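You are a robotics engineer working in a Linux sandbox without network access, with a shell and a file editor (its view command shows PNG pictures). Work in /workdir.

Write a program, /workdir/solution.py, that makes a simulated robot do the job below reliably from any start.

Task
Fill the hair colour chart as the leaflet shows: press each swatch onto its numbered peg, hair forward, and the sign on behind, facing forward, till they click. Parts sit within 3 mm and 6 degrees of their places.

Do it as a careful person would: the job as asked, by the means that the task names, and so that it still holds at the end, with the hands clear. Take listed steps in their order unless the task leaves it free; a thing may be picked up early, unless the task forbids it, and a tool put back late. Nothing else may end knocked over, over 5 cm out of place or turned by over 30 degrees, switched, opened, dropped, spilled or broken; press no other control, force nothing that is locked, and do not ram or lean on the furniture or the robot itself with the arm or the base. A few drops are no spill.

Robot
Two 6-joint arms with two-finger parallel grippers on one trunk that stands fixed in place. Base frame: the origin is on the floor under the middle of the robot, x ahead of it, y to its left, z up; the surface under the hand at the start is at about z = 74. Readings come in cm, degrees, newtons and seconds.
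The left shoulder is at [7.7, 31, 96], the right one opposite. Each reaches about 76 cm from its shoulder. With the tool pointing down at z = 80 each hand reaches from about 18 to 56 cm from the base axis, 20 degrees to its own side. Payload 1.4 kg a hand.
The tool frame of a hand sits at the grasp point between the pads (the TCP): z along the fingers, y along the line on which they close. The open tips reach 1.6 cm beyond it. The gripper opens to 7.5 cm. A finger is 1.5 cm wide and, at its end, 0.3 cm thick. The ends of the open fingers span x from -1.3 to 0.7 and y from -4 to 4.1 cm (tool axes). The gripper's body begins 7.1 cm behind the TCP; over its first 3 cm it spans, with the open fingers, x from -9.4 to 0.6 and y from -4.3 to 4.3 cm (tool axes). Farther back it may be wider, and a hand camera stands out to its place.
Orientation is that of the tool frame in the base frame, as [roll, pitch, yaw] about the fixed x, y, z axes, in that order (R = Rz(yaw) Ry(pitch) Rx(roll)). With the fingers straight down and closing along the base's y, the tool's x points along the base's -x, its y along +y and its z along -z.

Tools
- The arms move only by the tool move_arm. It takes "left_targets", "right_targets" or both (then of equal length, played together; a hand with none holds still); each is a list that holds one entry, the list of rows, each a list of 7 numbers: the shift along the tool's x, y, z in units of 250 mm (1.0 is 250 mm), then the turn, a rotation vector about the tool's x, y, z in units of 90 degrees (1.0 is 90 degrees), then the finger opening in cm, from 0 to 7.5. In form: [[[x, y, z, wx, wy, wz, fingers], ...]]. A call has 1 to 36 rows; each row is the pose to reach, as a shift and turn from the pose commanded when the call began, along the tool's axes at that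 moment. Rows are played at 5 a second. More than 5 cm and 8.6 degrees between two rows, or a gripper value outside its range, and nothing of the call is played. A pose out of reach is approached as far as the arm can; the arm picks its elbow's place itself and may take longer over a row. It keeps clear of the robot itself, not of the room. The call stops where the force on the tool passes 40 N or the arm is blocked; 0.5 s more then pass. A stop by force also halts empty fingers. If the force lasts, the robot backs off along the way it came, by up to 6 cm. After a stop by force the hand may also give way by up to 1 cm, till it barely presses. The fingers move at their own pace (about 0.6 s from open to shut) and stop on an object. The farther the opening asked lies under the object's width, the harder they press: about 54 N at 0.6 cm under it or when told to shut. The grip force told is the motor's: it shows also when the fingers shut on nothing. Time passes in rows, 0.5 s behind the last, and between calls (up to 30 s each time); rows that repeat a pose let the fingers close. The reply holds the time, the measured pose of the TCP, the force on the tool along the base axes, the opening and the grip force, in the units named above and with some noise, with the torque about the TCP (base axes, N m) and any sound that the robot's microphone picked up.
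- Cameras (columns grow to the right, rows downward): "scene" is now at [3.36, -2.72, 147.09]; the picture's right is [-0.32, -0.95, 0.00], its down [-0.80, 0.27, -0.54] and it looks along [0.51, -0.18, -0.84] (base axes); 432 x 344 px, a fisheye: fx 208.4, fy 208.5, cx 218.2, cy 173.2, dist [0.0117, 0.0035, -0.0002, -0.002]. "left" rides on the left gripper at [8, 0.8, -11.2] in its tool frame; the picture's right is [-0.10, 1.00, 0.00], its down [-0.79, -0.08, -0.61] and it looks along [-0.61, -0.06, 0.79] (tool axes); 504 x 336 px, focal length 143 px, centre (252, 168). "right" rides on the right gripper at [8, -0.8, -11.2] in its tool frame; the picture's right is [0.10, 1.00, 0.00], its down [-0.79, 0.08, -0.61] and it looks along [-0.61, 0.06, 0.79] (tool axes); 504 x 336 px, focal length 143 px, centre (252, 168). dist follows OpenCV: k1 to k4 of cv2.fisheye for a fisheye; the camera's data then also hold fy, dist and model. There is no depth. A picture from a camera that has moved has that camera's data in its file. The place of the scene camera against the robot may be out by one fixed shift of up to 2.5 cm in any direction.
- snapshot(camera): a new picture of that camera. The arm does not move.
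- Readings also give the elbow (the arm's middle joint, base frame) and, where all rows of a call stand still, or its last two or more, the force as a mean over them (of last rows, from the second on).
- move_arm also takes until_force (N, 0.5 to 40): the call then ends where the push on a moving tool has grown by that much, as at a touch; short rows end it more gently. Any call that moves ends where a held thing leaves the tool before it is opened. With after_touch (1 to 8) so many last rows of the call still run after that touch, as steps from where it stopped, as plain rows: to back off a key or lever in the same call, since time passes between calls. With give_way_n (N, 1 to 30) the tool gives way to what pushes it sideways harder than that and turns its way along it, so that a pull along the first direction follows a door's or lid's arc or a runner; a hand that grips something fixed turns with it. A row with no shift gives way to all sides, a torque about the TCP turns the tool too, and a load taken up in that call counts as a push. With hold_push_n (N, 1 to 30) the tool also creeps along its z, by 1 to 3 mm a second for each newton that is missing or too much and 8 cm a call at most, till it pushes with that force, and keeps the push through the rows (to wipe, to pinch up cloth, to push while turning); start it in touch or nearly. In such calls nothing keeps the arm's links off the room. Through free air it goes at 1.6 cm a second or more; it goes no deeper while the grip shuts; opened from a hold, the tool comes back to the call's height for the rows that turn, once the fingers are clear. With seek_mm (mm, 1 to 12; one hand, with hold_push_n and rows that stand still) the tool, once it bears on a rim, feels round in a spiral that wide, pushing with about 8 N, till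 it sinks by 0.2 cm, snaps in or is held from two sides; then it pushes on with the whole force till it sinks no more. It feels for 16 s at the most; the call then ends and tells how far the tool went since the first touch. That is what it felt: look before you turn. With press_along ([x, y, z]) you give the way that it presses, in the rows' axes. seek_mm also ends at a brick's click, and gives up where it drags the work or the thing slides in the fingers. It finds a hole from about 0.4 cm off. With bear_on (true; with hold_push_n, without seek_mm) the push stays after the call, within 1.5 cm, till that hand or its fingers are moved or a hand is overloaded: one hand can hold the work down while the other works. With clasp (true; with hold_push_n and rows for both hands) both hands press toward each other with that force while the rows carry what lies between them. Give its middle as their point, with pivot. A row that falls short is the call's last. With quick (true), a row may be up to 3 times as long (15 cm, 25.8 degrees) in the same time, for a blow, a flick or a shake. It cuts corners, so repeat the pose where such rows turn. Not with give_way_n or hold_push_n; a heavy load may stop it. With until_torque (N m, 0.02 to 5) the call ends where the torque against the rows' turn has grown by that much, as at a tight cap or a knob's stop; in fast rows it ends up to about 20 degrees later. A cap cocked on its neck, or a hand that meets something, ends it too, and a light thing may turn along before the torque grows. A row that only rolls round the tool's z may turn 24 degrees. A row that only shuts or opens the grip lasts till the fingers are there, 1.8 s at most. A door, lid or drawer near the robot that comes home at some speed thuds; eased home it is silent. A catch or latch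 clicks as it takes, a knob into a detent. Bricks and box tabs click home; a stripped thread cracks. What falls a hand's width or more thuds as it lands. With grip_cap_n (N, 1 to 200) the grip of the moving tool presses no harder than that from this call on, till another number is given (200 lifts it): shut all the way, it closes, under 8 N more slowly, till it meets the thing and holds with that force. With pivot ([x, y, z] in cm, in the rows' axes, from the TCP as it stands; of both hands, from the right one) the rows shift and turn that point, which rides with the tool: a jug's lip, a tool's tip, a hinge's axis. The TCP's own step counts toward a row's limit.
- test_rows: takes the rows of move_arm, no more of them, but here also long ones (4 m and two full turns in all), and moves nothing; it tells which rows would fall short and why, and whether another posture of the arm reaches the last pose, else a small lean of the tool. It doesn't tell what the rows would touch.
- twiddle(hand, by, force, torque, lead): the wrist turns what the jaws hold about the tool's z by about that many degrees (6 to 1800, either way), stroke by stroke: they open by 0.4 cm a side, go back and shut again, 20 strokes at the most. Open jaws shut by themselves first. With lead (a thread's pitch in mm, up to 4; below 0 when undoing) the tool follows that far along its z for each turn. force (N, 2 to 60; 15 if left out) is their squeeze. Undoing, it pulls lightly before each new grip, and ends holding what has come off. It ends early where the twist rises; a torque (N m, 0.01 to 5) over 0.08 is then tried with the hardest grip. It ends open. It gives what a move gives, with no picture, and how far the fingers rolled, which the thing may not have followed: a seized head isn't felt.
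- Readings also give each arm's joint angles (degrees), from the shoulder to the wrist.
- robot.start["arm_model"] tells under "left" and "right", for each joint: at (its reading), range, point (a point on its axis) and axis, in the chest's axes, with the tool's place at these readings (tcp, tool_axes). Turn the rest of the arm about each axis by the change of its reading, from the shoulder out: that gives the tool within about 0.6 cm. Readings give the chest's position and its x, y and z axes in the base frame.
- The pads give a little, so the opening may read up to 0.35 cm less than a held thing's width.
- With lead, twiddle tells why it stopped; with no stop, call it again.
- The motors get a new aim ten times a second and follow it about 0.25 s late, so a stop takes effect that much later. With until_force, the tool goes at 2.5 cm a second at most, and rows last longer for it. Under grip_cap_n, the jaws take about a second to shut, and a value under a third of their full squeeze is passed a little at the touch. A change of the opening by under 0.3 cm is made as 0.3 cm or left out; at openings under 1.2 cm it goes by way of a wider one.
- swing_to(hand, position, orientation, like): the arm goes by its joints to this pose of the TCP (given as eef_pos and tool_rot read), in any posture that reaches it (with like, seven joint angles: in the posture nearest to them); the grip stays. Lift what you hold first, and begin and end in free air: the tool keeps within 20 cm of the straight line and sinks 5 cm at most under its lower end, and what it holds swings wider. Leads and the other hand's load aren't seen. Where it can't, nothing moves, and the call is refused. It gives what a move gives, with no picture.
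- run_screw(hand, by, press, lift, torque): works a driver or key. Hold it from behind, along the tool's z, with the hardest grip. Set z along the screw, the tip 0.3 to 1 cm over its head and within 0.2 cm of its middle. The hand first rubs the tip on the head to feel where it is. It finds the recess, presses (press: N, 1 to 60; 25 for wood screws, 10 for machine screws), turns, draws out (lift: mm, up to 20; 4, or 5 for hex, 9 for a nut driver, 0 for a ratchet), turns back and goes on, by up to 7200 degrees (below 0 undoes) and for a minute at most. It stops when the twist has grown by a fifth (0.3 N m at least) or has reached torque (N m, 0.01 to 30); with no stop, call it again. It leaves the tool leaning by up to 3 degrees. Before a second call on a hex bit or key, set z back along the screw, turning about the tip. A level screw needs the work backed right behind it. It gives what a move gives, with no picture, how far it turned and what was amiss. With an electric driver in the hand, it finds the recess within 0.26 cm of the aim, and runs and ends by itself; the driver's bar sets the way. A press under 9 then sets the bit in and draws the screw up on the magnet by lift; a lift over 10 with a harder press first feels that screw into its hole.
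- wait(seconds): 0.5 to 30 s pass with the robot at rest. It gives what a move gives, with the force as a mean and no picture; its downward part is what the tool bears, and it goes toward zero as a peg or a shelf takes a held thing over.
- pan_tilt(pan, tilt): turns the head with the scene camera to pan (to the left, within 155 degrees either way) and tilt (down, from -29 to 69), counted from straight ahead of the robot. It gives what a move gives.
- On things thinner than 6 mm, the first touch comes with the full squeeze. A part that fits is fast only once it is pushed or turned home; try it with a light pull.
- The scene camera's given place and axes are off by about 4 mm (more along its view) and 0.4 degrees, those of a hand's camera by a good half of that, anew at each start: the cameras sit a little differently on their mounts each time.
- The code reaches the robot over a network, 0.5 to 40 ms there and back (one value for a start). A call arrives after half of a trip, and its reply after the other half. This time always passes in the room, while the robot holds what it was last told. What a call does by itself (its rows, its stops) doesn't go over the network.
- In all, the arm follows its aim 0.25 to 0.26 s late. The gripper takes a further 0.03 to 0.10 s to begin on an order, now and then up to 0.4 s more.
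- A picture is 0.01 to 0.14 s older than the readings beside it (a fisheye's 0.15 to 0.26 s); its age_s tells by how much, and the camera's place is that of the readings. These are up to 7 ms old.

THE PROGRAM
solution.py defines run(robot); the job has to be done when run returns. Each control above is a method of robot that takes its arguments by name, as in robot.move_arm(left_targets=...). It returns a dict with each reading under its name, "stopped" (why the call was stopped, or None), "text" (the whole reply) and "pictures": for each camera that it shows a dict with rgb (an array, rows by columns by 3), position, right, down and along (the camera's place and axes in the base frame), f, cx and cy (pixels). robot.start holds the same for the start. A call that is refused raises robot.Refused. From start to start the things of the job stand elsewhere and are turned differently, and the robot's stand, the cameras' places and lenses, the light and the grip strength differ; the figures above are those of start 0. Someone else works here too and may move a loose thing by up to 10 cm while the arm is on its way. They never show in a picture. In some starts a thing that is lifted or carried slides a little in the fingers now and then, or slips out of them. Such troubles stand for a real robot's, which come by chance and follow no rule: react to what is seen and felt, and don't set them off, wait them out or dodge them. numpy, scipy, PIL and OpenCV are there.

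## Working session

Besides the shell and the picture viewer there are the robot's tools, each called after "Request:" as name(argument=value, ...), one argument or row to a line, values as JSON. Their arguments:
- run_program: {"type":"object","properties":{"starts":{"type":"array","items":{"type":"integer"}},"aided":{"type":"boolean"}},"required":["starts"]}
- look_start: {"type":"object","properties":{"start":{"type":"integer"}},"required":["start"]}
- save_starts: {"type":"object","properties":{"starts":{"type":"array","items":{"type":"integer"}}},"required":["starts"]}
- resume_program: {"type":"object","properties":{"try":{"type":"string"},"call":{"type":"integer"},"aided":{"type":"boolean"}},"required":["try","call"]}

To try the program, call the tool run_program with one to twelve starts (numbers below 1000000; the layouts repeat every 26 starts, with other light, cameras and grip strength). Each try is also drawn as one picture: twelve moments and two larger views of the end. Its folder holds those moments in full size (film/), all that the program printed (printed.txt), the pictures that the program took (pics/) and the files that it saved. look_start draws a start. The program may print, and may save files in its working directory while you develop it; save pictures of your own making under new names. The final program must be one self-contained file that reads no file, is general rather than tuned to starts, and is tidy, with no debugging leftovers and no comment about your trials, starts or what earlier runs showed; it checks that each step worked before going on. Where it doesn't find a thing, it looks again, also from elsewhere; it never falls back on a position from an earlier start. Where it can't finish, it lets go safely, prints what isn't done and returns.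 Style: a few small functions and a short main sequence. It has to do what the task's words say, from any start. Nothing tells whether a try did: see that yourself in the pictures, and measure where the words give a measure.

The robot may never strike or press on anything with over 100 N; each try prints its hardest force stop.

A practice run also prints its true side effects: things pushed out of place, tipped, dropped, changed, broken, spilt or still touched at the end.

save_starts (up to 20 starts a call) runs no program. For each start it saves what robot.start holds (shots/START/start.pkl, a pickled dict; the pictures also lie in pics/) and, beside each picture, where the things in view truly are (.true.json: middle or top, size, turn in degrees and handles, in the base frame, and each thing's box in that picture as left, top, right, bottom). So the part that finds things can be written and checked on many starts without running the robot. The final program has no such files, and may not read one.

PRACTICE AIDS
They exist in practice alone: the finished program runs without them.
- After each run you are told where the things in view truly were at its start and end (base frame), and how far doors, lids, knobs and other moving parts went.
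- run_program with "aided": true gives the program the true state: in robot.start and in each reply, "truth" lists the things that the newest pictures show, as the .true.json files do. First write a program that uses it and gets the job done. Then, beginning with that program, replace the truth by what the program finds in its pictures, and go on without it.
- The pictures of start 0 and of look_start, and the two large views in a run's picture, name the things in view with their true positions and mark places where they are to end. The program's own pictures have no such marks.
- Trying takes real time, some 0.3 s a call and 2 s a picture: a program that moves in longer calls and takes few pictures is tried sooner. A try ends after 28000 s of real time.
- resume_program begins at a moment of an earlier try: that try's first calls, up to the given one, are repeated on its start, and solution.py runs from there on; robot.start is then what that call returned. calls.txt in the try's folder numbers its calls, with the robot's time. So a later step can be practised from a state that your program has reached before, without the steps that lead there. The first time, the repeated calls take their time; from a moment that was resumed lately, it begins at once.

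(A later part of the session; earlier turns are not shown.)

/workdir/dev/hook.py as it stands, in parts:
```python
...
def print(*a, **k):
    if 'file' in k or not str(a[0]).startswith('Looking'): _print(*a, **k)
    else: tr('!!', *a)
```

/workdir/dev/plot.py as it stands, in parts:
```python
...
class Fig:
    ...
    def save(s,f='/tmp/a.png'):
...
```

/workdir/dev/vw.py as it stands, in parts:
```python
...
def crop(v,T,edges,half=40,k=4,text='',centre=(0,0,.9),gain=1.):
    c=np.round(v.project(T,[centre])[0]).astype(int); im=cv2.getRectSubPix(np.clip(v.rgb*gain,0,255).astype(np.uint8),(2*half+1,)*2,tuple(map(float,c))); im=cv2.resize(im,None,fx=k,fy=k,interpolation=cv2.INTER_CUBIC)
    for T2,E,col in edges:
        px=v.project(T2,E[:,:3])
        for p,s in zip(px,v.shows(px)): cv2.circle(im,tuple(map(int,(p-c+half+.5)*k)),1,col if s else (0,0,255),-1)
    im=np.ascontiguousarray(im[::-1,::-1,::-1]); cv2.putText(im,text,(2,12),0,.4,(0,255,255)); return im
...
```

Request:
run_program(
  starts=[112,113,114,115,116,117,118,119,120,121,122,123],
  aided=false,
)

```text
start 112: the program ran to its end; ended at 945 s after 667 calls; force stops 0; side effects: none; picture: runs/048_start112/film.png
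truly, at the start (base frame, cm): colour chart board middle [52.5, -5.3, 75.1], turned -90.0 degrees; rose pink hair swatch middle [33.6, 10.0, 74.9], turned -82.0 degrees; copper hair swatch middle [39.1, 22.5, 74.9], turned -112.0 degrees; teal hair swatch middle [45.6, 35.1, 74.9], turned -174.0 degrees; platinum hair swatch middle [59.8, 16.3, 74.9], turned -102.0 degrees; cherry red hair swatch middle [53.4, 23.7, 74.9], turned -109.0 degrees; black hair swatch middle [55.4, 34.8, 74.9], turned -96.0 degrees; moss green hair swatch middle [42.3, -24.7, 74.9], turned -95.0 degrees; golden hair swatch middle [37.3, -31.4, 74.9], turned -76.0 degrees; violet hair swatch middle [42.5, -40.2, 74.9], turned -50.0 degrees; chestnut hair swatch middle [56.0, -27.4, 74.9], turned -110.0 degrees; ink blue hair swatch middle [54.8, -34.1, 74.9], turned -71.0 degrees; slate grey hair swatch middle [69.8, -36.8, 74.9], turned 110.0 degrees; hair colour sign middle [67.6, -24.1, 77.4], turned -96.0 degrees
truly, at the end (base frame, cm): colour chart board middle [52.4, -8.0, 75.1], turned -92.0 degrees; rose pink hair swatch middle [46.2, -0.5, 76.3], turned -91.0 degrees; copper hair swatch middle [55.4, -5.7, 76.3], turned -92.0 degrees; teal hair swatch middle [45.7, -15.1, 76.3], turned -93.0 degrees; platinum hair swatch middle [55.1, -15.4, 76.3], turned -93.0 degrees; cherry red hair swatch middle [46.4, 4.5, 76.3], turned -92.0 degrees; black hair swatch middle [55.8, 4.2, 76.3], turned -93.0 degrees; moss green hair swatch middle [45.5, -20.1, 76.3], turned -91.0 degrees; golden hair swatch middle [55.2, -10.6, 76.3], turned -92.0 degrees; violet hair swatch middle [46.0, -5.3, 76.3], turned -91.0 degrees; chestnut hair swatch middle [55.6, -0.7, 76.3], turned -92.0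 degrees; ink blue hair swatch middle [45.9, -10.2, 76.3], turned -93.0 degrees; slate grey hair swatch middle [54.9, -20.4, 76.3], turned -92.0 degrees; hair colour sign middle [62.3, -8.3, 78.8], turned -92.0 degrees
The chart is complete.

start 113: the program ran to its end; ended at 1092 s after 692 calls; force stops 0; side effects: none; picture: runs/048_start113/film.png
truly, at the start (base frame, cm): colour chart board middle [41.8, -4.8, 75.1], turned -10.0 degrees; rose pink hair swatch middle [43.6, 15.5, 74.9], turned -70.0 degrees; copper hair swatch middle [35.0, 22.9, 74.9], turned -105.0 degrees; teal hair swatch middle [42.0, 29.5, 74.9], turned -80.0 degrees; platinum hair swatch middle [58.2, 15.8, 74.9], turned -136.0 degrees; cherry red hair swatch middle [50.7, 23.6, 74.9], turned -83.0 degrees; black hair swatch middle [61.7, 34.2, 74.9], turned -92.0 degrees; moss green hair swatch middle [47.6, -24.8, 74.9], turned -66.0 degrees; golden hair swatch middle [32.8, -29.3, 74.9], turned -91.0 degrees; violet hair swatch middle [36.0, -42.3, 74.9], turned -93.0 degrees; chestnut hair swatch middle [57.6, -26.1, 74.9], turned 128.0 degrees; ink blue hair swatch middle [56.4, -33.8, 74.9], turned -69.0 degrees; slate grey hair swatch middle [51.0, -41.9, 74.9], turned -77.0 degrees; hair colour sign middle [65.7, -32.1, 77.4], turned -82.0 degrees
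truly, at the end (base frame, cm): colour chart board middle [41.8, -4.8, 75.1], turned -10.0 degrees; rose pink hair swatch middle [33.4, -9.7, 76.3], turned -11.0 degrees; copper hair swatch middle [40.0, -1.4, 76.3], turned -10.0 degrees; teal hair swatch middle [47.8, -12.4, 76.3], turned -12.0 degrees; platinum hair swatch middle [49.6, -3.2, 76.3], turned -10.0 degrees; cherry red hair swatch middle [28.6, -8.8, 76.3], turned -11.0 degrees; black hair swatch middle [30.3, 0.4, 76.3], turned -12.0 degrees; moss green hair swatch middle [52.7, -13.3, 76.3], turned -10.0 degrees; golden hair swatch middle [44.8, -2.3, 76.3], turned -10.0 degrees; violet hair swatch middle [38.3, -10.6, 76.3], turned -10.0 degrees; chestnut hair swatch middle [35.1, -0.5, 76.3], turned -12.0 degrees; ink blue hair swatch middle [43.1, -11.5, 76.3], turned -11.0 degrees; slate grey hair swatch middle [54.5, -4.1, 76.3], turned -10.0 degrees; hair colour sign middle [43.6, 5.0, 78.8], turned -10.0 degrees
Looking again: the violet has been moved
The chart is complete.

start 114: the program ran to its end; ended at 975 s after 687 calls; force stops 0; side effects: none; picture: runs/048_start114/film.png
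truly, at the start (base frame, cm): colour chart board middle [45.7, 10.9, 75.1], turned -17.0 degrees; rose pink hair swatch middle [42.1, 30.0, 74.9], turned -83.0 degrees; copper hair swatch middle [42.3, 35.7, 74.9], turned -91.0 degrees; teal hair swatch middle [35.9, 43.2, 74.9], turned -54.0 degrees; platinum hair swatch middle [56.8, 31.8, 74.9], turned -106.0 degrees; cherry red hair swatch middle [53.4, 39.6, 74.9], turned -85.0 degrees; black hair swatch middle [59.6, 48.3, 74.9], turned -67.0 degrees; moss green hair swatch middle [37.0, -10.2, 74.9], turned -64.0 degrees; golden hair swatch middle [47.1, -14.0, 74.9], turned 109.0 degrees; violet hair swatch middle [39.9, -23.7, 74.9], turned 11.0 degrees; chestnut hair swatch middle [57.7, -9.2, 74.9], turned -95.0 degrees; ink blue hair swatch middle [54.8, -17.2, 74.9], turned 2.0 degrees; slate grey hair swatch middle [51.8, -28.9, 74.9], turned -75.0 degrees; hair colour sign middle [64.9, -16.7, 77.4], turned -93.0 degrees
truly, at the end (base frame, cm): colour chart board middle [46.1, 13.2, 75.1], turned -16.0 degrees; rose pink hair swatch middle [37.3, 9.1, 76.3], turned -16.0 degrees; copper hair swatch middle [44.7, 16.7, 76.3], turned -16.0 degrees; teal hair swatch middle [51.4, 5.0, 76.3], turned -16.0 degrees; platinum hair swatch middle [54.0, 14.1, 76.3], turned -17.0 degrees; cherry red hair swatch middle [32.7, 10.4, 76.3], turned -15.0 degrees; black hair swatch middle [35.2, 19.5, 76.3], turned -16.0 degrees; moss green hair swatch middle [56.2, 3.6, 76.3], turned -15.0 degrees; golden hair swatch middle [49.3, 15.4, 76.3], turned -16.0 degrees; violet hair swatch middle [42.1, 7.7, 76.3], turned -16.0 degrees; chestnut hair swatch middle [39.9, 18.1, 76.3], turned -16.0 degrees;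 ink blue hair swatch middle [46.8, 6.3, 76.3], turned -15.0 degrees; slate grey hair swatch middle [58.7, 12.7, 76.3], turned -17.0 degrees; hair colour sign middle [48.9, 22.7, 78.8], turned -16.0 degrees
Looking again: the slate grey has been moved
Looking again: the left arm was stopped: stopped in row 3 (left hand): the held thing left the tool; the commanded pose is now the measured one
The chart is complete.

start 115: the program ran to its end; ended at 1023 s after 690 calls; force stops 0; side effects: none; picture: runs/048_start115/film.png
truly, at the start (base frame, cm): colour chart board middle [42.7, -1.7, 75.1], turned 175.0 degrees; rose pink hair swatch middle [47.5, 14.8, 74.9], turned -98.0 degrees; copper hair swatch middle [33.1, 22.1, 74.9], turned -120.0 degrees; teal hair swatch middle [46.5, 29.6, 74.9], turned -62.0 degrees; platinum hair swatch middle [66.0, 19.4, 74.9], turned -75.0 degrees; cherry red hair swatch middle [64.1, 26.6, 74.9], turned -77.0 degrees; black hair swatch middle [63.7, 35.5, 74.9], turned -17.0 degrees; moss green hair swatch middle [47.8, -20.8, 74.9], turned -88.0 degrees; golden hair swatch middle [46.6, -26.8, 74.9], turned -84.0 degrees; violet hair swatch middle [44.0, -38.1, 74.9], turned -88.0 degrees; chestnut hair swatch middle [64.5, -19.2, 74.9], turned -61.0 degrees; ink blue hair swatch middle [59.7, -27.2, 74.9], turned -62.0 degrees; slate grey hair swatch middle [56.7, -38.1, 74.9], turned -88.0 degrees; hair colour sign middle [76.4, -24.7, 77.4], turned -69.0 degrees
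truly, at the end (base frame, cm): colour chart board middle [40.6, -0.7, 75.1], turned 175.0 degrees; rose pink hair swatch middle [48.5, 5.1, 76.3], turned 174.0 degrees; copper hair swatch middle [42.8, -3.9, 76.3], turned 174.0 degrees; teal hair swatch middle [33.8, 6.3, 76.3], turned 175.0 degrees; platinum hair swatch middle [33.0, -3.0, 76.3], turned 174.0 degrees; cherry red hair swatch middle [53.3, 4.6, 76.3], turned 175.0 degrees; black hair swatch middle [52.6, -4.7, 76.3], turned 174.0 degrees; moss green hair swatch middle [28.9, 6.7, 76.3], turned 176.0 degrees; golden hair swatch middle [37.8, -3.5, 76.3], turned 176.0 degrees; violet hair swatch middle [43.6, 5.5, 76.3], turned 175.0 degrees; chestnut hair swatch middle [47.7, -4.3, 76.3], turned 174.0 degrees; ink blue hair swatch middle [38.7, 5.9, 76.3], turned 176.0 degrees; slate grey hair swatch middle [28.1, -2.6, 76.3], turned 176.0 degrees; hair colour sign middle [39.8, -10.6, 78.8], turned 175.0 degrees
The chart is complete.

start 116: the program ran to its end; ended at 949 s after 638 calls; force stops 0; side effects: none; picture: runs/048_start116/film.png
truly, at the start (base frame, cm): colour chart board middle [43.9, 6.6, 75.1], turned 169.0 degrees; rose pink hair swatch middle [40.4, 27.1, 74.9], turned -97.0 degrees; copper hair swatch middle [43.7, 33.7, 74.9], turned -85.0 degrees; teal hair swatch middle [43.7, 43.3, 74.9], turned -84.0 degrees; platinum hair swatch middle [59.6, 26.7, 74.9], turned -93.0 degrees; cherry red hair swatch middle [63.2, 33.0, 74.9], turned -115.0 degrees; black hair swatch middle [53.8, 39.1, 74.9], turned -71.0 degrees; moss green hair swatch middle [39.3, -11.8, 74.9], turned -78.0 degrees; golden hair swatch middle [42.7, -21.0, 74.9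], turned -70.0 degrees; violet hair swatch middle [41.5, -28.3, 74.9], turned -62.0 degrees; chestnut hair swatch middle [57.3, -14.7, 74.9], turned -86.0 degrees; ink blue hair swatch middle [54.9, -22.8, 74.9], turned -36.0 degrees; slate grey hair swatch middle [52.3, -32.4, 74.9], turned -88.0 degrees; hair colour sign middle [67.6, -17.9, 77.4], turned -83.0 degrees
truly, at the end (base frame, cm): colour chart board middle [41.4, 6.5, 75.1], turned 168.0 degrees; rose pink hair swatch middle [50.0, 11.2, 76.3], turned 168.0 degrees; copper hair swatch middle [43.2, 3.1, 76.3], turned 169.0 degrees; teal hair swatch middle [35.6, 14.3, 76.3], turned 168.0 degrees; platinum hair swatch middle [33.6, 5.1, 76.3], turned 169.0 degrees; cherry red hair swatch middle [54.8, 10.2, 76.3], turned 168.0 degrees; black hair swatch middle [52.8, 1.0, 76.3], turned 169.0 degrees; moss green hair swatch middle [30.8, 15.3, 76.3], turned 167.0 degrees; golden hair swatch middle [38.4, 4.1, 76.3], turned 168.0 degrees; violet hair swatch middle [45.2, 12.2, 76.3], turned 167.0 degrees; chestnut hair swatch middle [48.0, 2.0, 76.3], turned 168.0 degrees; ink blue hair swatch middle [40.3, 13.3, 76.3], turned 169.0 degrees; slate grey hair swatch middle [28.8, 6.1, 76.3], turned 170.0 degrees; hair colour sign middle [39.4, -3.2, 78.8], turned 168.0 degrees
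The chart is complete.

start 117: the program ran to its end; ended at 701 s after 509 calls; force stops 0; side effects: none; picture: runs/048_start117/film.png
truly, at the start (base frame, cm): colour chart board middle [43.7, -1.8, 75.1], turned -91.0 degrees; rose pink hair swatch middle [43.6, 22.5, 74.9], turned -105.0 degrees; copper hair swatch middle [39.3, 28.3, 74.9], turned -95.0 degrees; teal hair swatch middle [45.9, 37.7, 74.9], turned -60.0 degrees; platinum hair swatch middle [57.9, 19.8, 74.9], turned -86.0 degrees; cherry red hair swatch middle [54.6, 25.0, 74.9], turned -79.0 degrees; black hair swatch middle [63.8, 38.7, 74.9], turned -118.0 degrees; moss green hair swatch middle [47.5, -21.9, 74.9], turned 82.0 degrees; golden hair swatch middle [37.1, -23.8, 74.9], turned -127.0 degrees; violet hair swatch middle [42.4, -39.5, 74.9], turned -85.0 degrees; chestnut hair swatch middle [61.7, -16.3, 74.9], turned -82.0 degrees; ink blue hair swatch middle [58.1, -28.8, 74.9], turned -98.0 degrees; slate grey hair swatch middle [53.5, -36.9, 74.9], turned -104.0 degrees; hair colour sign middle [72.0, -22.2, 77.4], turned -91.0 degrees
truly, at the end (base frame, cm): colour chart board middle [43.7, -1.8, 75.1], turned -91.0 degrees; rose pink hair swatch middle [37.4, 5.6, 76.3], turned -91.0 degrees; copper hair swatch middle [46.7, 0.5, 76.3], turned -90.0 degrees; teal hair swatch middle [37.1, -9.1, 76.3], turned -90.0 degrees; platinum hair swatch middle [46.5, -9.3, 76.3], turned -91.0 degrees; cherry red hair swatch middle [37.5, 10.5, 76.3], turned -91.0 degrees; black hair swatch middle [46.9, 10.3, 76.3], turned -90.0 degrees; moss green hair swatch middle [37.0, -14.0, 76.3], turned -90.0 degrees; golden hair swatch middle [46.6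, -4.3, 76.3], turned -92.0 degrees; violet hair swatch middle [37.3, 0.7, 76.3], turned -91.0 degrees; chestnut hair swatch middle [46.8, 5.4, 76.3], turned -91.0 degrees; ink blue hair swatch middle [37.2, -4.1, 76.3], turned -92.0 degrees; slate grey hair swatch middle [46.4, -14.2, 76.3], turned -91.0 degrees; hair colour sign middle [53.6, -2.0, 78.8], turned -91.0 degrees
The chart is complete.

start 118: the program ran to its end; ended at 1018 s after 659 calls; force stops 0; side effects: none; picture: runs/048_start118/film.png
truly, at the start (base frame, cm): colour chart board middle [50.7, -1.8, 75.1], turned -92.0 degrees; rose pink hair swatch middle [37.9, 20.4, 74.9], turned -89.0 degrees; copper hair swatch middle [38.9, 27.3, 74.9], turned -90.0 degrees; teal hair swatch middle [39.5, 33.3, 74.9], turned -100.0 degrees; platinum hair swatch middle [61.8, 19.0, 74.9], turned -103.0 degrees; cherry red hair swatch middle [48.9, 20.3, 74.9], turned -75.0 degrees; black hair swatch middle [50.0, 27.7, 74.9], turned -90.0 degrees; moss green hair swatch middle [37.7, -21.9, 74.9], turned -90.0 degrees; golden hair swatch middle [44.9, -27.2, 74.9], turned -105.0 degrees; violet hair swatch middle [45.7, -39.8, 74.9], turned -106.0 degrees; chestnut hair swatch middle [58.6, -22.1, 74.9], turned -66.0 degrees; ink blue hair swatch middle [57.2, -28.6, 74.9], turned -79.0 degrees; slate grey hair swatch middle [55.6, -38.0, 74.9], turned -62.0 degrees; hair colour sign middle [65.7, -26.9, 77.4], turned -91.0 degrees
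truly, at the end (base frame, cm): colour chart board middle [50.0, -4.3, 75.1], turned -93.0 degrees; rose pink hair swatch middle [43.9, 3.3, 76.3], turned -92.0 degrees; copper hair swatch middle [53.1, -2.0, 76.3], turned -92.0 degrees; teal hair swatch middle [43.2, -11.3, 76.3], turned -93.0 degrees; platinum hair swatch middle [52.6, -11.7, 76.3], turned -94.0 degrees; cherry red hair swatch middle [44.2, 8.2, 76.3], turned -92.0 degrees; black hair swatch middle [53.6, 7.8, 76.3], turned -93.0 degrees; moss green hair swatch middle [43.0, -16.2, 76.3], turned -93.0 degrees; golden hair swatch middle [52.9, -6.9, 76.3], turned -92.0 degrees; violet hair swatch middle [43.7, -1.6, 76.3], turned -93.0 degrees; chestnut hair swatch middle [53.3, 2.9, 76.3], turned -94.0 degrees; ink blue hair swatch middle [43.5, -6.5, 76.3], turned -92.0 degrees; slate grey hair swatch middle [52.4, -16.7, 76.3], turned -93.0 degrees; hair colour sign middle [59.9, -4.8, 78.8], turned -93.0 degrees
The chart is complete.

start 119: the program ran to its end; ended at 913 s after 612 calls; force stops 0; side effects: none; picture: runs/048_start119/film.png
truly, at the start (base frame, cm): colour chart board middle [53.5, 4.0, 75.1], turned -88.0 degrees; rose pink hair swatch middle [44.3, 25.9, 74.9], turned -81.0 degrees; copper hair swatch middle [45.5, 31.0, 74.9], turned 91.0 degrees; teal hair swatch middle [39.7, 41.2, 74.9], turned -90.0 degrees; platinum hair swatch middle [54.7, 25.0, 74.9], turned -52.0 degrees; cherry red hair swatch middle [56.5, 32.9, 74.9], turned -100.0 degrees; black hair swatch middle [54.2, 44.2, 74.9], turned -75.0 degrees; moss green hair swatch middle [46.7, -16.5, 74.9], turned -82.0 degrees; golden hair swatch middle [36.2, -20.9,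 74.9], turned -117.0 degrees; violet hair swatch middle [35.5, -31.8, 74.9], turned -76.0 degrees; chestnut hair swatch middle [60.9, -17.7, 74.9], turned -90.0 degrees; ink blue hair swatch middle [45.8, -23.3, 74.9], turned -66.0 degrees; slate grey hair swatch middle [60.6, -25.4, 74.9], turned -153.0 degrees; hair colour sign middle [74.0, -20.7, 77.4], turned -70.0 degrees
truly, at the end (base frame, cm): colour chart board middle [53.4, 6.6, 75.1], turned -87.0 degrees; rose pink hair swatch middle [46.6, 13.5, 76.3], turned -86.0 degrees; copper hair swatch middle [56.3, 9.2, 76.3], turned -87.0 degrees; teal hair swatch middle [47.4, -1.1, 76.3], turned -87.0 degrees; platinum hair swatch middle [56.8, -0.6, 76.3], turned -86.0 degrees; cherry red hair swatch middle [46.4, 18.5, 76.3], turned -87.0 degrees; black hair swatch middle [55.7, 18.9, 76.3], turned -86.0 degrees; moss green hair swatch middle [47.7, -6.0, 76.3], turned -87.0 degrees; golden hair swatch middle [56.5, 4.3, 76.3], turned -88.0 degrees; violet hair swatch middle [46.9, 8.7, 76.3], turned -87.0 degrees; chestnut hair swatch middle [56.0, 14.0, 76.3], turned -85.0 degrees; ink blue hair swatch middle [47.2, 3.8, 76.3], turned -87.0 degrees; slate grey hair swatch middle [57.1, -5.5, 76.3], turned -88.0 degrees; hair colour sign middle [63.3, 7.1, 78.8], turned -87.0 degrees
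Looking again: the cherry red has been moved
The chart is complete.

start 120: the program ran to its end; ended at 966 s after 628 calls; force stops 0; side effects: none; picture: runs/048_start120/film.png
truly, at the start (base frame, cm): colour chart board middle [37.8, -5.4, 75.1], turned -178.0 degrees; rose pink hair swatch middle [39.0, 14.8, 74.9], turned -84.0 degrees; copper hair swatch middle [35.3, 23.3, 74.9], turned -66.0 degrees; teal hair swatch middle [35.4, 34.9, 74.9], turned -93.0 degrees; platinum hair swatch middle [49.8, 17.2, 74.9], turned -132.0 degrees; cherry red hair swatch middle [50.0, 25.3, 74.9], turned -61.0 degrees; black hair swatch middle [59.8, 38.4, 74.9], turned 55.0 degrees; moss green hair swatch middle [44.7, -21.6, 74.9], turned -86.0 degrees; golden hair swatch middle [45.1, -27.4, 74.9], turned -79.0 degrees; violet hair swatch middle [46.1, -36.8, 74.9], turned -60.0 degrees; chestnut hair swatch middle [63.0, -18.5, 74.9], turned -115.0 degrees; ink blue hair swatch middle [57.1, -29.6, 74.9], turned -82.0 degrees; slate grey hair swatch middle [57.8, -35.7, 74.9], turned -83.0 degrees; hair colour sign middle [71.8, -21.8, 77.4], turned -84.0 degrees
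truly, at the end (base frame, cm): colour chart board middle [37.8, -5.4, 75.1], turned -178.0 degrees; rose pink hair swatch middle [44.8, 1.2, 76.3], turned -177.0 degrees; copper hair swatch middle [40.3, -8.3, 76.3], turned -177.0 degrees; teal hair swatch middle [30.2, 0.8, 76.3], turned -178.0 degrees; platinum hair swatch middle [30.5, -8.6, 76.3], turned -177.0 degrees; cherry red hair swatch middle [49.8, 1.4, 76.3], turned -177.0 degrees; black hair swatch middle [50.1, -8.0, 76.3], turned -179.0 degrees; moss green hair swatch middle [25.4, 0.6, 76.3], turned -179.0 degrees; golden hair swatch middle [35.4, -8.5, 76.3], turned -178.0 degrees; violet hair swatch middle [40.0, 1.1, 76.3], turned -177.0 degrees; chestnut hair swatch middle [45.2, -8.2, 76.3], turned -178.0 degrees; ink blue hair swatch middle [35.1, 0.9, 76.3], turned -177.0 degrees; slate grey hair swatch middle [25.6, -8.8, 76.3], turned -177.0 degrees; hair colour sign middle [38.1, -15.3, 78.8], turned -178.0 degrees
Looking again: the right arm was stopped: stopped in row 6 (right hand): the held thing left the tool; the commanded pose is now the measured one
The chart is complete.

start 121: the program ran to its end; ended at 838 s after 567 calls; force stops 0; side effects: none; picture: runs/048_start121/film.png
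truly, at the start (base frame, cm): colour chart board middle [43.5, 2.4, 75.1], turned -10.0 degrees; rose pink hair swatch middle [42.0, 20.7, 74.9], turned -79.0 degrees; copper hair swatch middle [37.1, 27.0, 74.9], turned -90.0 degrees; teal hair swatch middle [43.1, 36.9, 74.9], turned -48.0 degrees; platinum hair swatch middle [53.5, 21.8, 74.9], turned 108.0 degrees; cherry red hair swatch middle [48.8, 28.9, 74.9], turned -94.0 degrees; black hair swatch middle [53.0, 38.5, 74.9], turned 123.0 degrees; moss green hair swatch middle [42.5, -18.6, 74.9], turned -102.0 degrees; golden hair swatch middle [40.9, -28.8, 74.9], turned -101.0 degrees; violet hair swatch middle [50.3, -40.1, 74.9], turned -85.0 degrees; chestnut hair swatch middle [57.5, -15.6, 74.9], turned -74.0 degrees; ink blue hair swatch middle [53.6, -28.9, 74.9], turned 104.0 degrees; slate grey hair swatch middle [53.4, -34.7, 74.9], turned -91.0 degrees; hair colour sign middle [68.3, -27.4, 77.4], turned -111.0 degrees
truly, at the end (base frame, cm): colour chart board middle [40.2, 2.3, 75.1], turned -10.0 degrees; rose pink hair swatch middle [31.9, -2.8, 76.3], turned -9.0 degrees; copper hair swatch middle [38.4, 5.7, 76.3], turned -9.0 degrees; teal hair swatch middle [46.4, -5.3, 76.3], turned -10.0 degrees; platinum hair swatch middle [48.0, 3.9, 76.3], turned -9.0 degrees; cherry red hair swatch middle [27.1, -1.9, 76.3], turned -9.0 degrees; black hair swatch middle [28.7, 7.4, 76.3], turned -11.0 degrees; moss green hair swatch middle [51.1, -6.2, 76.3], turned -12.0 degrees; golden hair swatch middle [43.1, 4.8, 76.3], turned -11.0 degrees; violet hair swatch middle [36.7, -3.6, 76.3], turned -9.0 degrees; chestnut hair swatch middle [33.6, 6.5, 76.3], turned -9.0 degrees; ink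 blue hair swatch middle [41.6, -4.5, 76.3], turned -9.0 degrees; slate grey hair swatch middle [52.8, 3.1, 76.3], turned -10.0 degrees; hair colour sign middle [41.9, 12.0, 78.8], turned -10.0 degrees
The chart is complete.

start 122: the program ran to its end; ended at 958 s after 637 calls; force stops 0; side effects: none; picture: runs/048_start122/film.png
truly, at the start (base frame, cm): colour chart board middle [41.8, -10.9, 75.1], turned -175.0 degrees; rose pink hair swatch middle [39.0, 6.0, 74.9], turned -74.0 degrees; copper hair swatch middle [44.5, 15.7, 74.9], turned -63.0 degrees; teal hair swatch middle [37.4, 27.2, 74.9], turned -87.0 degrees; platinum hair swatch middle [59.6, 8.4, 74.9], turned 115.0 degrees; cherry red hair swatch middle [59.3, 15.5, 74.9], turned -82.0 degrees; black hair swatch middle [54.7, 24.7, 74.9], turned -164.0 degrees; moss green hair swatch middle [44.5, -31.6, 74.9], turned -72.0 degrees; golden hair swatch middle [46.7, -37.6, 74.9], turned -99.0 degrees; violet hair swatch middle [48.1, -48.6, 74.9], turned 22.0 degrees; chestnut hair swatch middle [60.0, -32.3, 74.9], turned 102.0 degrees; ink blue hair swatch middle [60.5, -39.1, 74.9], turned -83.0 degrees; slate grey hair swatch middle [68.5, -45.8, 74.9], turned 93.0 degrees; hair colour sign middle [70.1, -23.7, 77.4], turned -86.0 degrees
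truly, at the end (base frame, cm): colour chart board middle [41.8, -10.9, 75.1], turned -175.0 degrees; rose pink hair swatch middle [48.6, -3.9, 76.3], turned -176.0 degrees; copper hair swatch middle [44.4, -13.7, 76.3], turned -175.0 degrees; teal hair swatch middle [33.9, -5.1, 76.3], turned -175.0 degrees; platinum hair swatch middle [34.7, -14.4, 76.3], turned -175.0 degrees; cherry red hair swatch middle [53.5, -3.5, 76.3], turned -175.0 degrees; black hair swatch middle [54.2, -12.9, 76.3], turned -175.0 degrees; moss green hair swatch middle [29.1, -5.5, 76.3], turned -176.0 degrees; golden hair swatch middle [39.5, -14.1, 76.3], turned -175.0 degrees; violet hair swatch middle [43.7, -4.3, 76.3], turned -175.0 degrees; chestnut hair swatch middle [49.3, -13.3, 76.3], turned -175.0 degrees; ink blue hair swatch middle [38.8, -4.7, 76.3], turned -176.0 degrees; slate grey hair swatch middle [29.8, -14.8, 76.3], turned -175.0 degrees; hair colour sign middle [42.6, -20.7, 78.8], turned -175.0 degrees
The chart is complete.

start 123: the program ran to its end; ended at 1011 s after 647 calls; force stops 0; side effects: none; picture: runs/048_start123/film.png
truly, at the start (base frame, cm): colour chart board middle [39.1, -1.0, 75.1], turned 172.0 degrees; rose pink hair swatch middle [43.7, 20.9, 74.9], turned -37.0 degrees; copper hair swatch middle [46.7, 27.9, 74.9], turned -90.0 degrees; teal hair swatch middle [36.0, 29.0, 74.9], turned -79.0 degrees; platinum hair swatch middle [52.8, 20.0, 74.9], turned -106.0 degrees; cherry red hair swatch middle [56.5, 26.2, 74.9], turned -88.0 degrees; black hair swatch middle [47.7, 34.9, 74.9], turned 138.0 degrees; moss green hair swatch middle [45.5, -20.3, 74.9], turned -112.0 degrees; golden hair swatch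 middle [34.0, -22.2, 74.9], turned -75.0 degrees; violet hair swatch middle [48.6, -35.5, 74.9], turned 177.0 degrees; chestnut hair swatch middle [56.6, -21.6, 74.9], turned -103.0 degrees; ink blue hair swatch middle [64.2, -29.9, 74.9], turned 85.0 degrees; slate grey hair swatch middle [57.9, -36.8, 74.9], turned -75.0 degrees; hair colour sign middle [70.5, -17.9, 77.4], turned -121.0 degrees
truly, at the end (base frame, cm): colour chart board middle [39.1, -1.0, 75.1], turned 172.0 degrees; rose pink hair swatch middle [47.3, 4.2, 76.3], turned 173.0 degrees; copper hair swatch middle [41.1, -4.3, 76.3], turned 172.0 degrees; teal hair swatch middle [32.8, 6.4, 76.3], turned 172.0 degrees; platinum hair swatch middle [31.4, -2.9, 76.3], turned 172.0 degrees; cherry red hair swatch middle [52.2, 3.5, 76.3], turned 171.0 degrees; black hair swatch middle [50.8, -5.8, 76.3], turned 173.0 degrees; moss green hair swatch middle [27.9, 7.1, 76.3], turned 172.0 degrees; golden hair swatch middle [36.2, -3.6, 76.3], turned 172.0 degrees; violet hair swatch middle [42.5, 4.9, 76.3], turned 170.0 degrees; chestnut hair swatch middle [46.0, -5.1, 76.3], turned 171.0 degrees; ink blue hair swatch middle [37.6, 5.7, 76.3], turned 171.0 degrees; slate grey hair swatch middle [26.5, -2.2, 76.3], turned 172.0 degrees; hair colour sign middle [37.7, -10.8, 78.8], turned 171.0 degrees
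The chart is complete.
```

```bash
cd /workdir; mkdir -p dev/bak5; cp dev/p[1-8]_*.py solution.py dev/bak5/; ls runs/048_start112; ls runs/048_start112/film; tail -5 runs/048_start112/calls.txt; md5sum solution.py
```

```text
calls.txt
film
film.png
pics
printed.txt
solution.py
00_0s.png
01_32s.png
02_83s.png
03_124s.png
04_171s.png
05_226s.png
06_323s.png
07_452s.png
08_631s.png
09_745s.png
10_881s.png
11_945s.png
663 942.4 s move_arm
664 943.1 s swing_to
665 944.1 s pan_tilt
666 945.1 s wait
667 945.1 s snapshot
dd0ccb24d626a5381749b868e41fc3a1  solution.py
```

View /workdir/runs/048_start114/film.png

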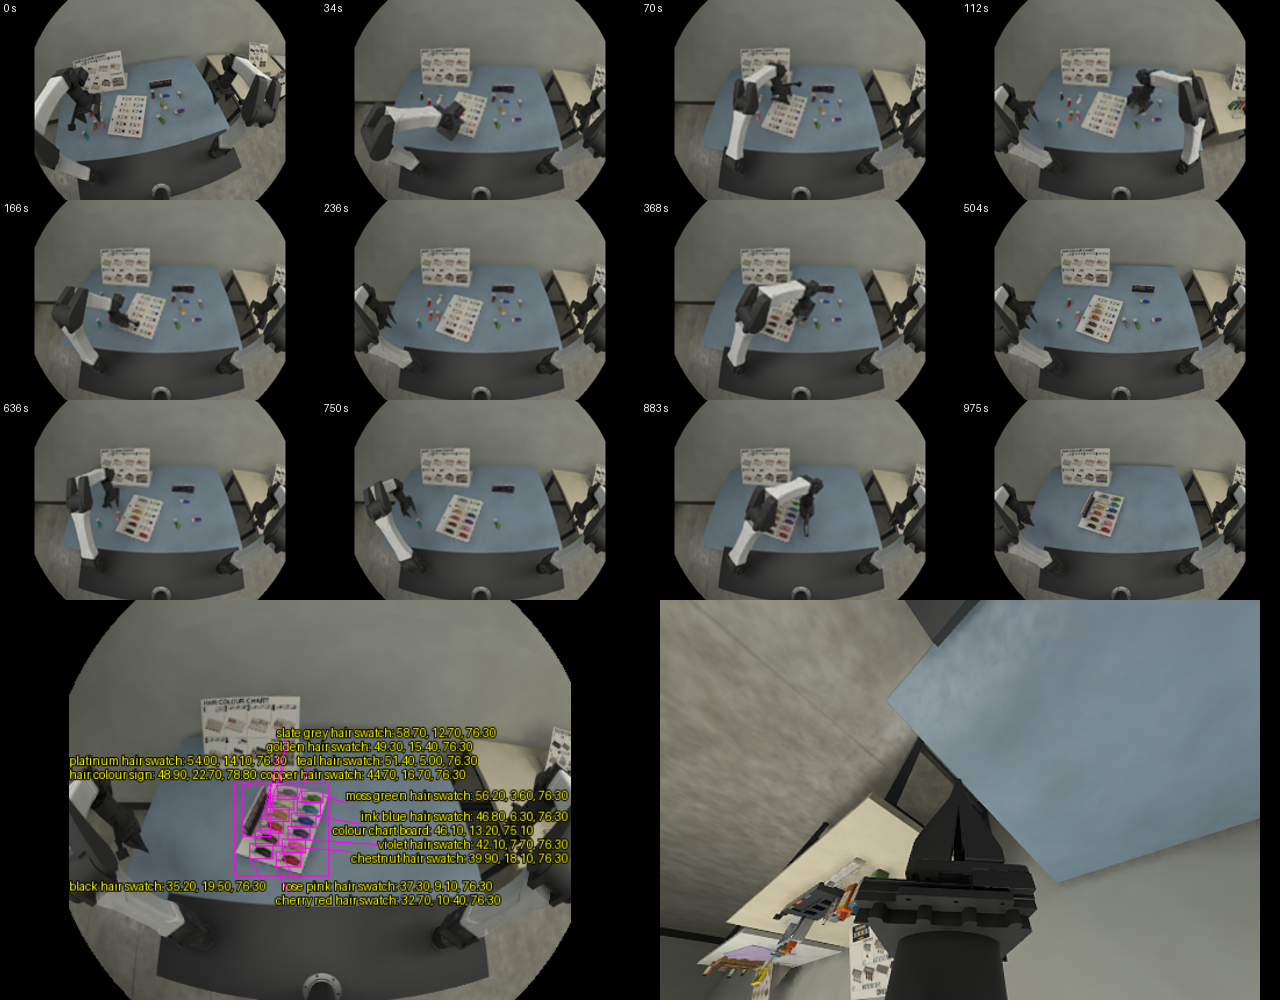

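```bash
cd /workdir/dev; cat > chk048.py <<'E'
import numpy as np
order="pink copper teal platinum cherry black green golden violet chestnut blue slate sign".split()
idx=dict(zip("black chestnut copper golden platinum slate cherry pink violet blue teal green".split(),range(12)))
D={
112:("52.5 -5.3 -90","52.4 -8.0 -92;46.2 -0.5 -91;55.4 -5.7 -92;45.7 -15.1 -93;55.1 -15.4 -93;46.4 4.5 -92;55.8 4.2 -93;45.5 -20.1 -91;55.2 -10.6 -92;46.0 -5.3 -91;55.6 -0.7 -92;45.9 -10.2 -93;54.9 -20.4 -92;62.3 -8.3 -92"),
113:("41.8 -4.8 -10","41.8 -4.8 -10;33.4 -9.7 -11;40.0 -1.4 -10;47.8 -12.4 -12;49.6 -3.2 -10;28.6 -8.8 -11;30.3 0.4 -12;52.7 -13.3 -10;44.8 -2.3 -10;38.3 -10.6 -10;35.1 -0.5 -12;43.1 -11.5 -11;54.5 -4.1 -10;43.6 5.0 -10"),
114:("45.7 10.9 -17","46.1 13.2 -16;37.3 9.1 -16;44.7 16.7 -16;51.4 5.0 -16;54.0 14.1 -17;32.7 10.4 -15;35.2 19.5 -16;56.2 3.6 -15;49.3 15.4 -16;42.1 7.7 -16;39.9 18.1 -16;46.8 6.3 -15;58.7 12.7 -17;48.9 22.7 -16"),
115:("42.7 -1.7 175","40.6 -0.7 175;48.5 5.1 174;42.8 -3.9 174;33.8 6.3 175;33.0 -3.0 174;53.3 4.6 175;52.6 -4.7 174;28.9 6.7 176;37.8 -3.5 176;43.6 5.5 175;47.7 -4.3 174;38.7 5.9 176;28.1 -2.6 176;39.8 -10.6 175"),
116:("43.9 6.6 169","41.4 6.5 168;50.0 11.2 168;43.2 3.1 169;35.6 14.3 168;33.6 5.1 169;54.8 10.2 168;52.8 1.0 169;30.8 15.3 167;38.4 4.1 168;45.2 12.2 167;48.0 2.0 168;40.3 13.3 169;28.8 6.1 170;39.4 -3.2 168"),
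117:("43.7 -1.8 -91","43.7 -1.8 -91;37.4 5.6 -91;46.7 0.5 -90;37.1 -9.1 -90;46.5 -9.3 -91;37.5 10.5 -91;46.9 10.3 -90;37.0 -14.0 -90;46.6 -4.3 -92;37.3 0.7 -91;46.8 5.4 -91;37.2 -4.1 -92;46.4 -14.2 -91;53.6 -2.0 -91"),
118:("50.7 -1.8 -92","50.0 -4.3 -93;43.9 3.3 -92;53.1 -2.0 -92;43.2 -11.3 -93;52.6 -11.7 -94;44.2 8.2 -92;53.6 7.8 -93;43.0 -16.2 -93;52.9 -6.9 -92;43.7 -1.6 -93;53.3 2.9 -94;43.5 -6.5 -92;52.4 -16.7 -93;59.9 -4.8 -93"),
119:("53.5 4.0 -88","53.4 6.6 -87;46.6 13.5 -86;56.3 9.2 -87;47.4 -1.1 -87;56.8 -0.6 -86;46.4 18.5 -87;55.7 18.9 -86;47.7 -6.0 -87;56.5 4.3 -88;46.9 8.7 -87;56.0 14.0 -85;47.2 3.8 -87;57.1 -5.5 -88;63.3 7.1 -87"),
120:("37.8 -5.4 -178","37.8 -5.4 -178;44.8 1.2 -177;40.3 -8.3 -177;30.2 0.8 -178;30.5 -8.6 -177;49.8 1.4 -177;50.1 -8.0 -179;25.4 0.6 -179;35.4 -8.5 -178;40.0 1.1 -177;45.2 -8.2 -178;35.1 0.9 -177;25.6 -8.8 -177;38.1 -15.3 -178"),
121:("43.5 2.4 -10","40.2 2.3 -10;31.9 -2.8 -9;38.4 5.7 -9;46.4 -5.3 -10;48.0 3.9 -9;27.1 -1.9 -9;28.7 7.4 -11;51.1 -6.2 -12;43.1 4.8 -11;36.7 -3.6 -9;33.6 6.5 -9;41.6 -4.5 -9;52.8 3.1 -10;41.9 12.0 -10"),
122:("41.8 -10.9 -175","41.8 -10.9 -175;48.6 -3.9 -176;44.4 -13.7 -175;33.9 -5.1 -175;34.7 -14.4 -175;53.5 -3.5 -175;54.2 -12.9 -175;29.1 -5.5 -176;39.5 -14.1 -175;43.7 -4.3 -175;49.3 -13.3 -175;38.8 -4.7 -176;29.8 -14.8 -175;42.6 -20.7 -175"),
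123:("39.1 -1.0 172","39.1 -1.0 172;47.3 4.2 173;41.1 -4.3 172;32.8 6.4 172;31.4 -2.9 172;52.2 3.5 171;50.8 -5.8 173;27.9 7.1 172;36.2 -3.6 172;42.5 4.9 170;46.0 -5.1 171;37.6 5.7 171;26.5 -2.2 172;37.7 -10.8 171"),
}
for s,(a,b) in D.items():
    a=np.array(a.split(),float); r=np.array([p.split() for p in b.split(';')],float)
    B=r[0]; P=r[1:]
    want=np.array([(0,9.9) if n=='sign' else ((idx[n]%6-2.5)*4.9,(5.8 if idx[n]<6 else -3.6)-2.8) for n in order])
    best=None
    for d in np.arange(-.5,.51,.05):      # the board's yaw is told in whole degrees
        t=np.radians(B[2]+d); R=np.array([[np.cos(t),-np.sin(t)],[np.sin(t),np.cos(t)]])
        e=np.linalg.norm((P[:,:2]-B[:2])@R-want,axis=1)
        if best is None or (e**2).sum()<(best**2).sum(): best=e
    dy=np.abs((P[:,2]-B[2]+180)%360-180)
    print(s,'worst offset %.1f mm (%s)'%(10*best.max(),order[best.argmax()]),'worst turn',dy.max(),'board moved %.1f cm'%np.linalg.norm(B[:2]-a[:2]))
E
python3 chk048.py; cd ..; for s in 112 113 114 115 116 117 118 119 120 121 122 123; do cmp solution.py runs/048_start$s/solution.py; done; grep -h -i -E "snap|click|thud|pop" runs/048_start114/calls.txt | head -3
python3 - <<'E'
from PIL import Image
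import glob
ims=[]
for s in range(112,124):
    f=sorted(glob.glob(f'/workdir/runs/048_start{s}/film/*.png'))[-1]
    im=Image.open(f).convert('RGB'); w,h=im.size
    ims.append(im.crop((int(w*.28),int(h*.25),int(w*.72),int(h*.75))).resize((380,344),Image.LANCZOS))
o=Image.new('RGB',(380*4,344*3))
for i,im in enumerate(ims): o.paste(im,(i%4*380,i//4*344))
o.save('/workdir/dev/ends048.png')
E
```

```text
112 worst offset 1.2 mm (golden) worst turn 1.0 board moved 2.7 cm
113 worst offset 1.1 mm (slate) worst turn 2.0 board moved 0.0 cm
114 worst offset 1.4 mm (cherry) worst turn 1.0 board moved 2.3 cm
115 worst offset 1.1 mm (golden) worst turn 1.0 board moved 2.3 cm
116 worst offset 0.8 mm (cherry) worst turn 2.0 board moved 2.5 cm
117 worst offset 1.1 mm (slate) worst turn 1.0 board moved 0.0 cm
118 worst offset 1.0 mm (platinum) worst turn 1.0 board moved 2.6 cm
119 worst offset 1.0 mm (chestnut) worst turn 2.0 board moved 2.6 cm
120 worst offset 1.4 mm (pink) worst turn 1.0 board moved 0.0 cm
121 worst offset 1.2 mm (blue) worst turn 2.0 board moved 3.3 cm
122 worst offset 1.0 mm (golden) worst turn 1.0 board moved 0.0 cm
123 worst offset 0.9 mm (chestnut) worst turn 2.0 board moved 0.0 cm
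7 10.6 s snapshot
10 18.0 s snapshot
12 18.8 s snapshot
```

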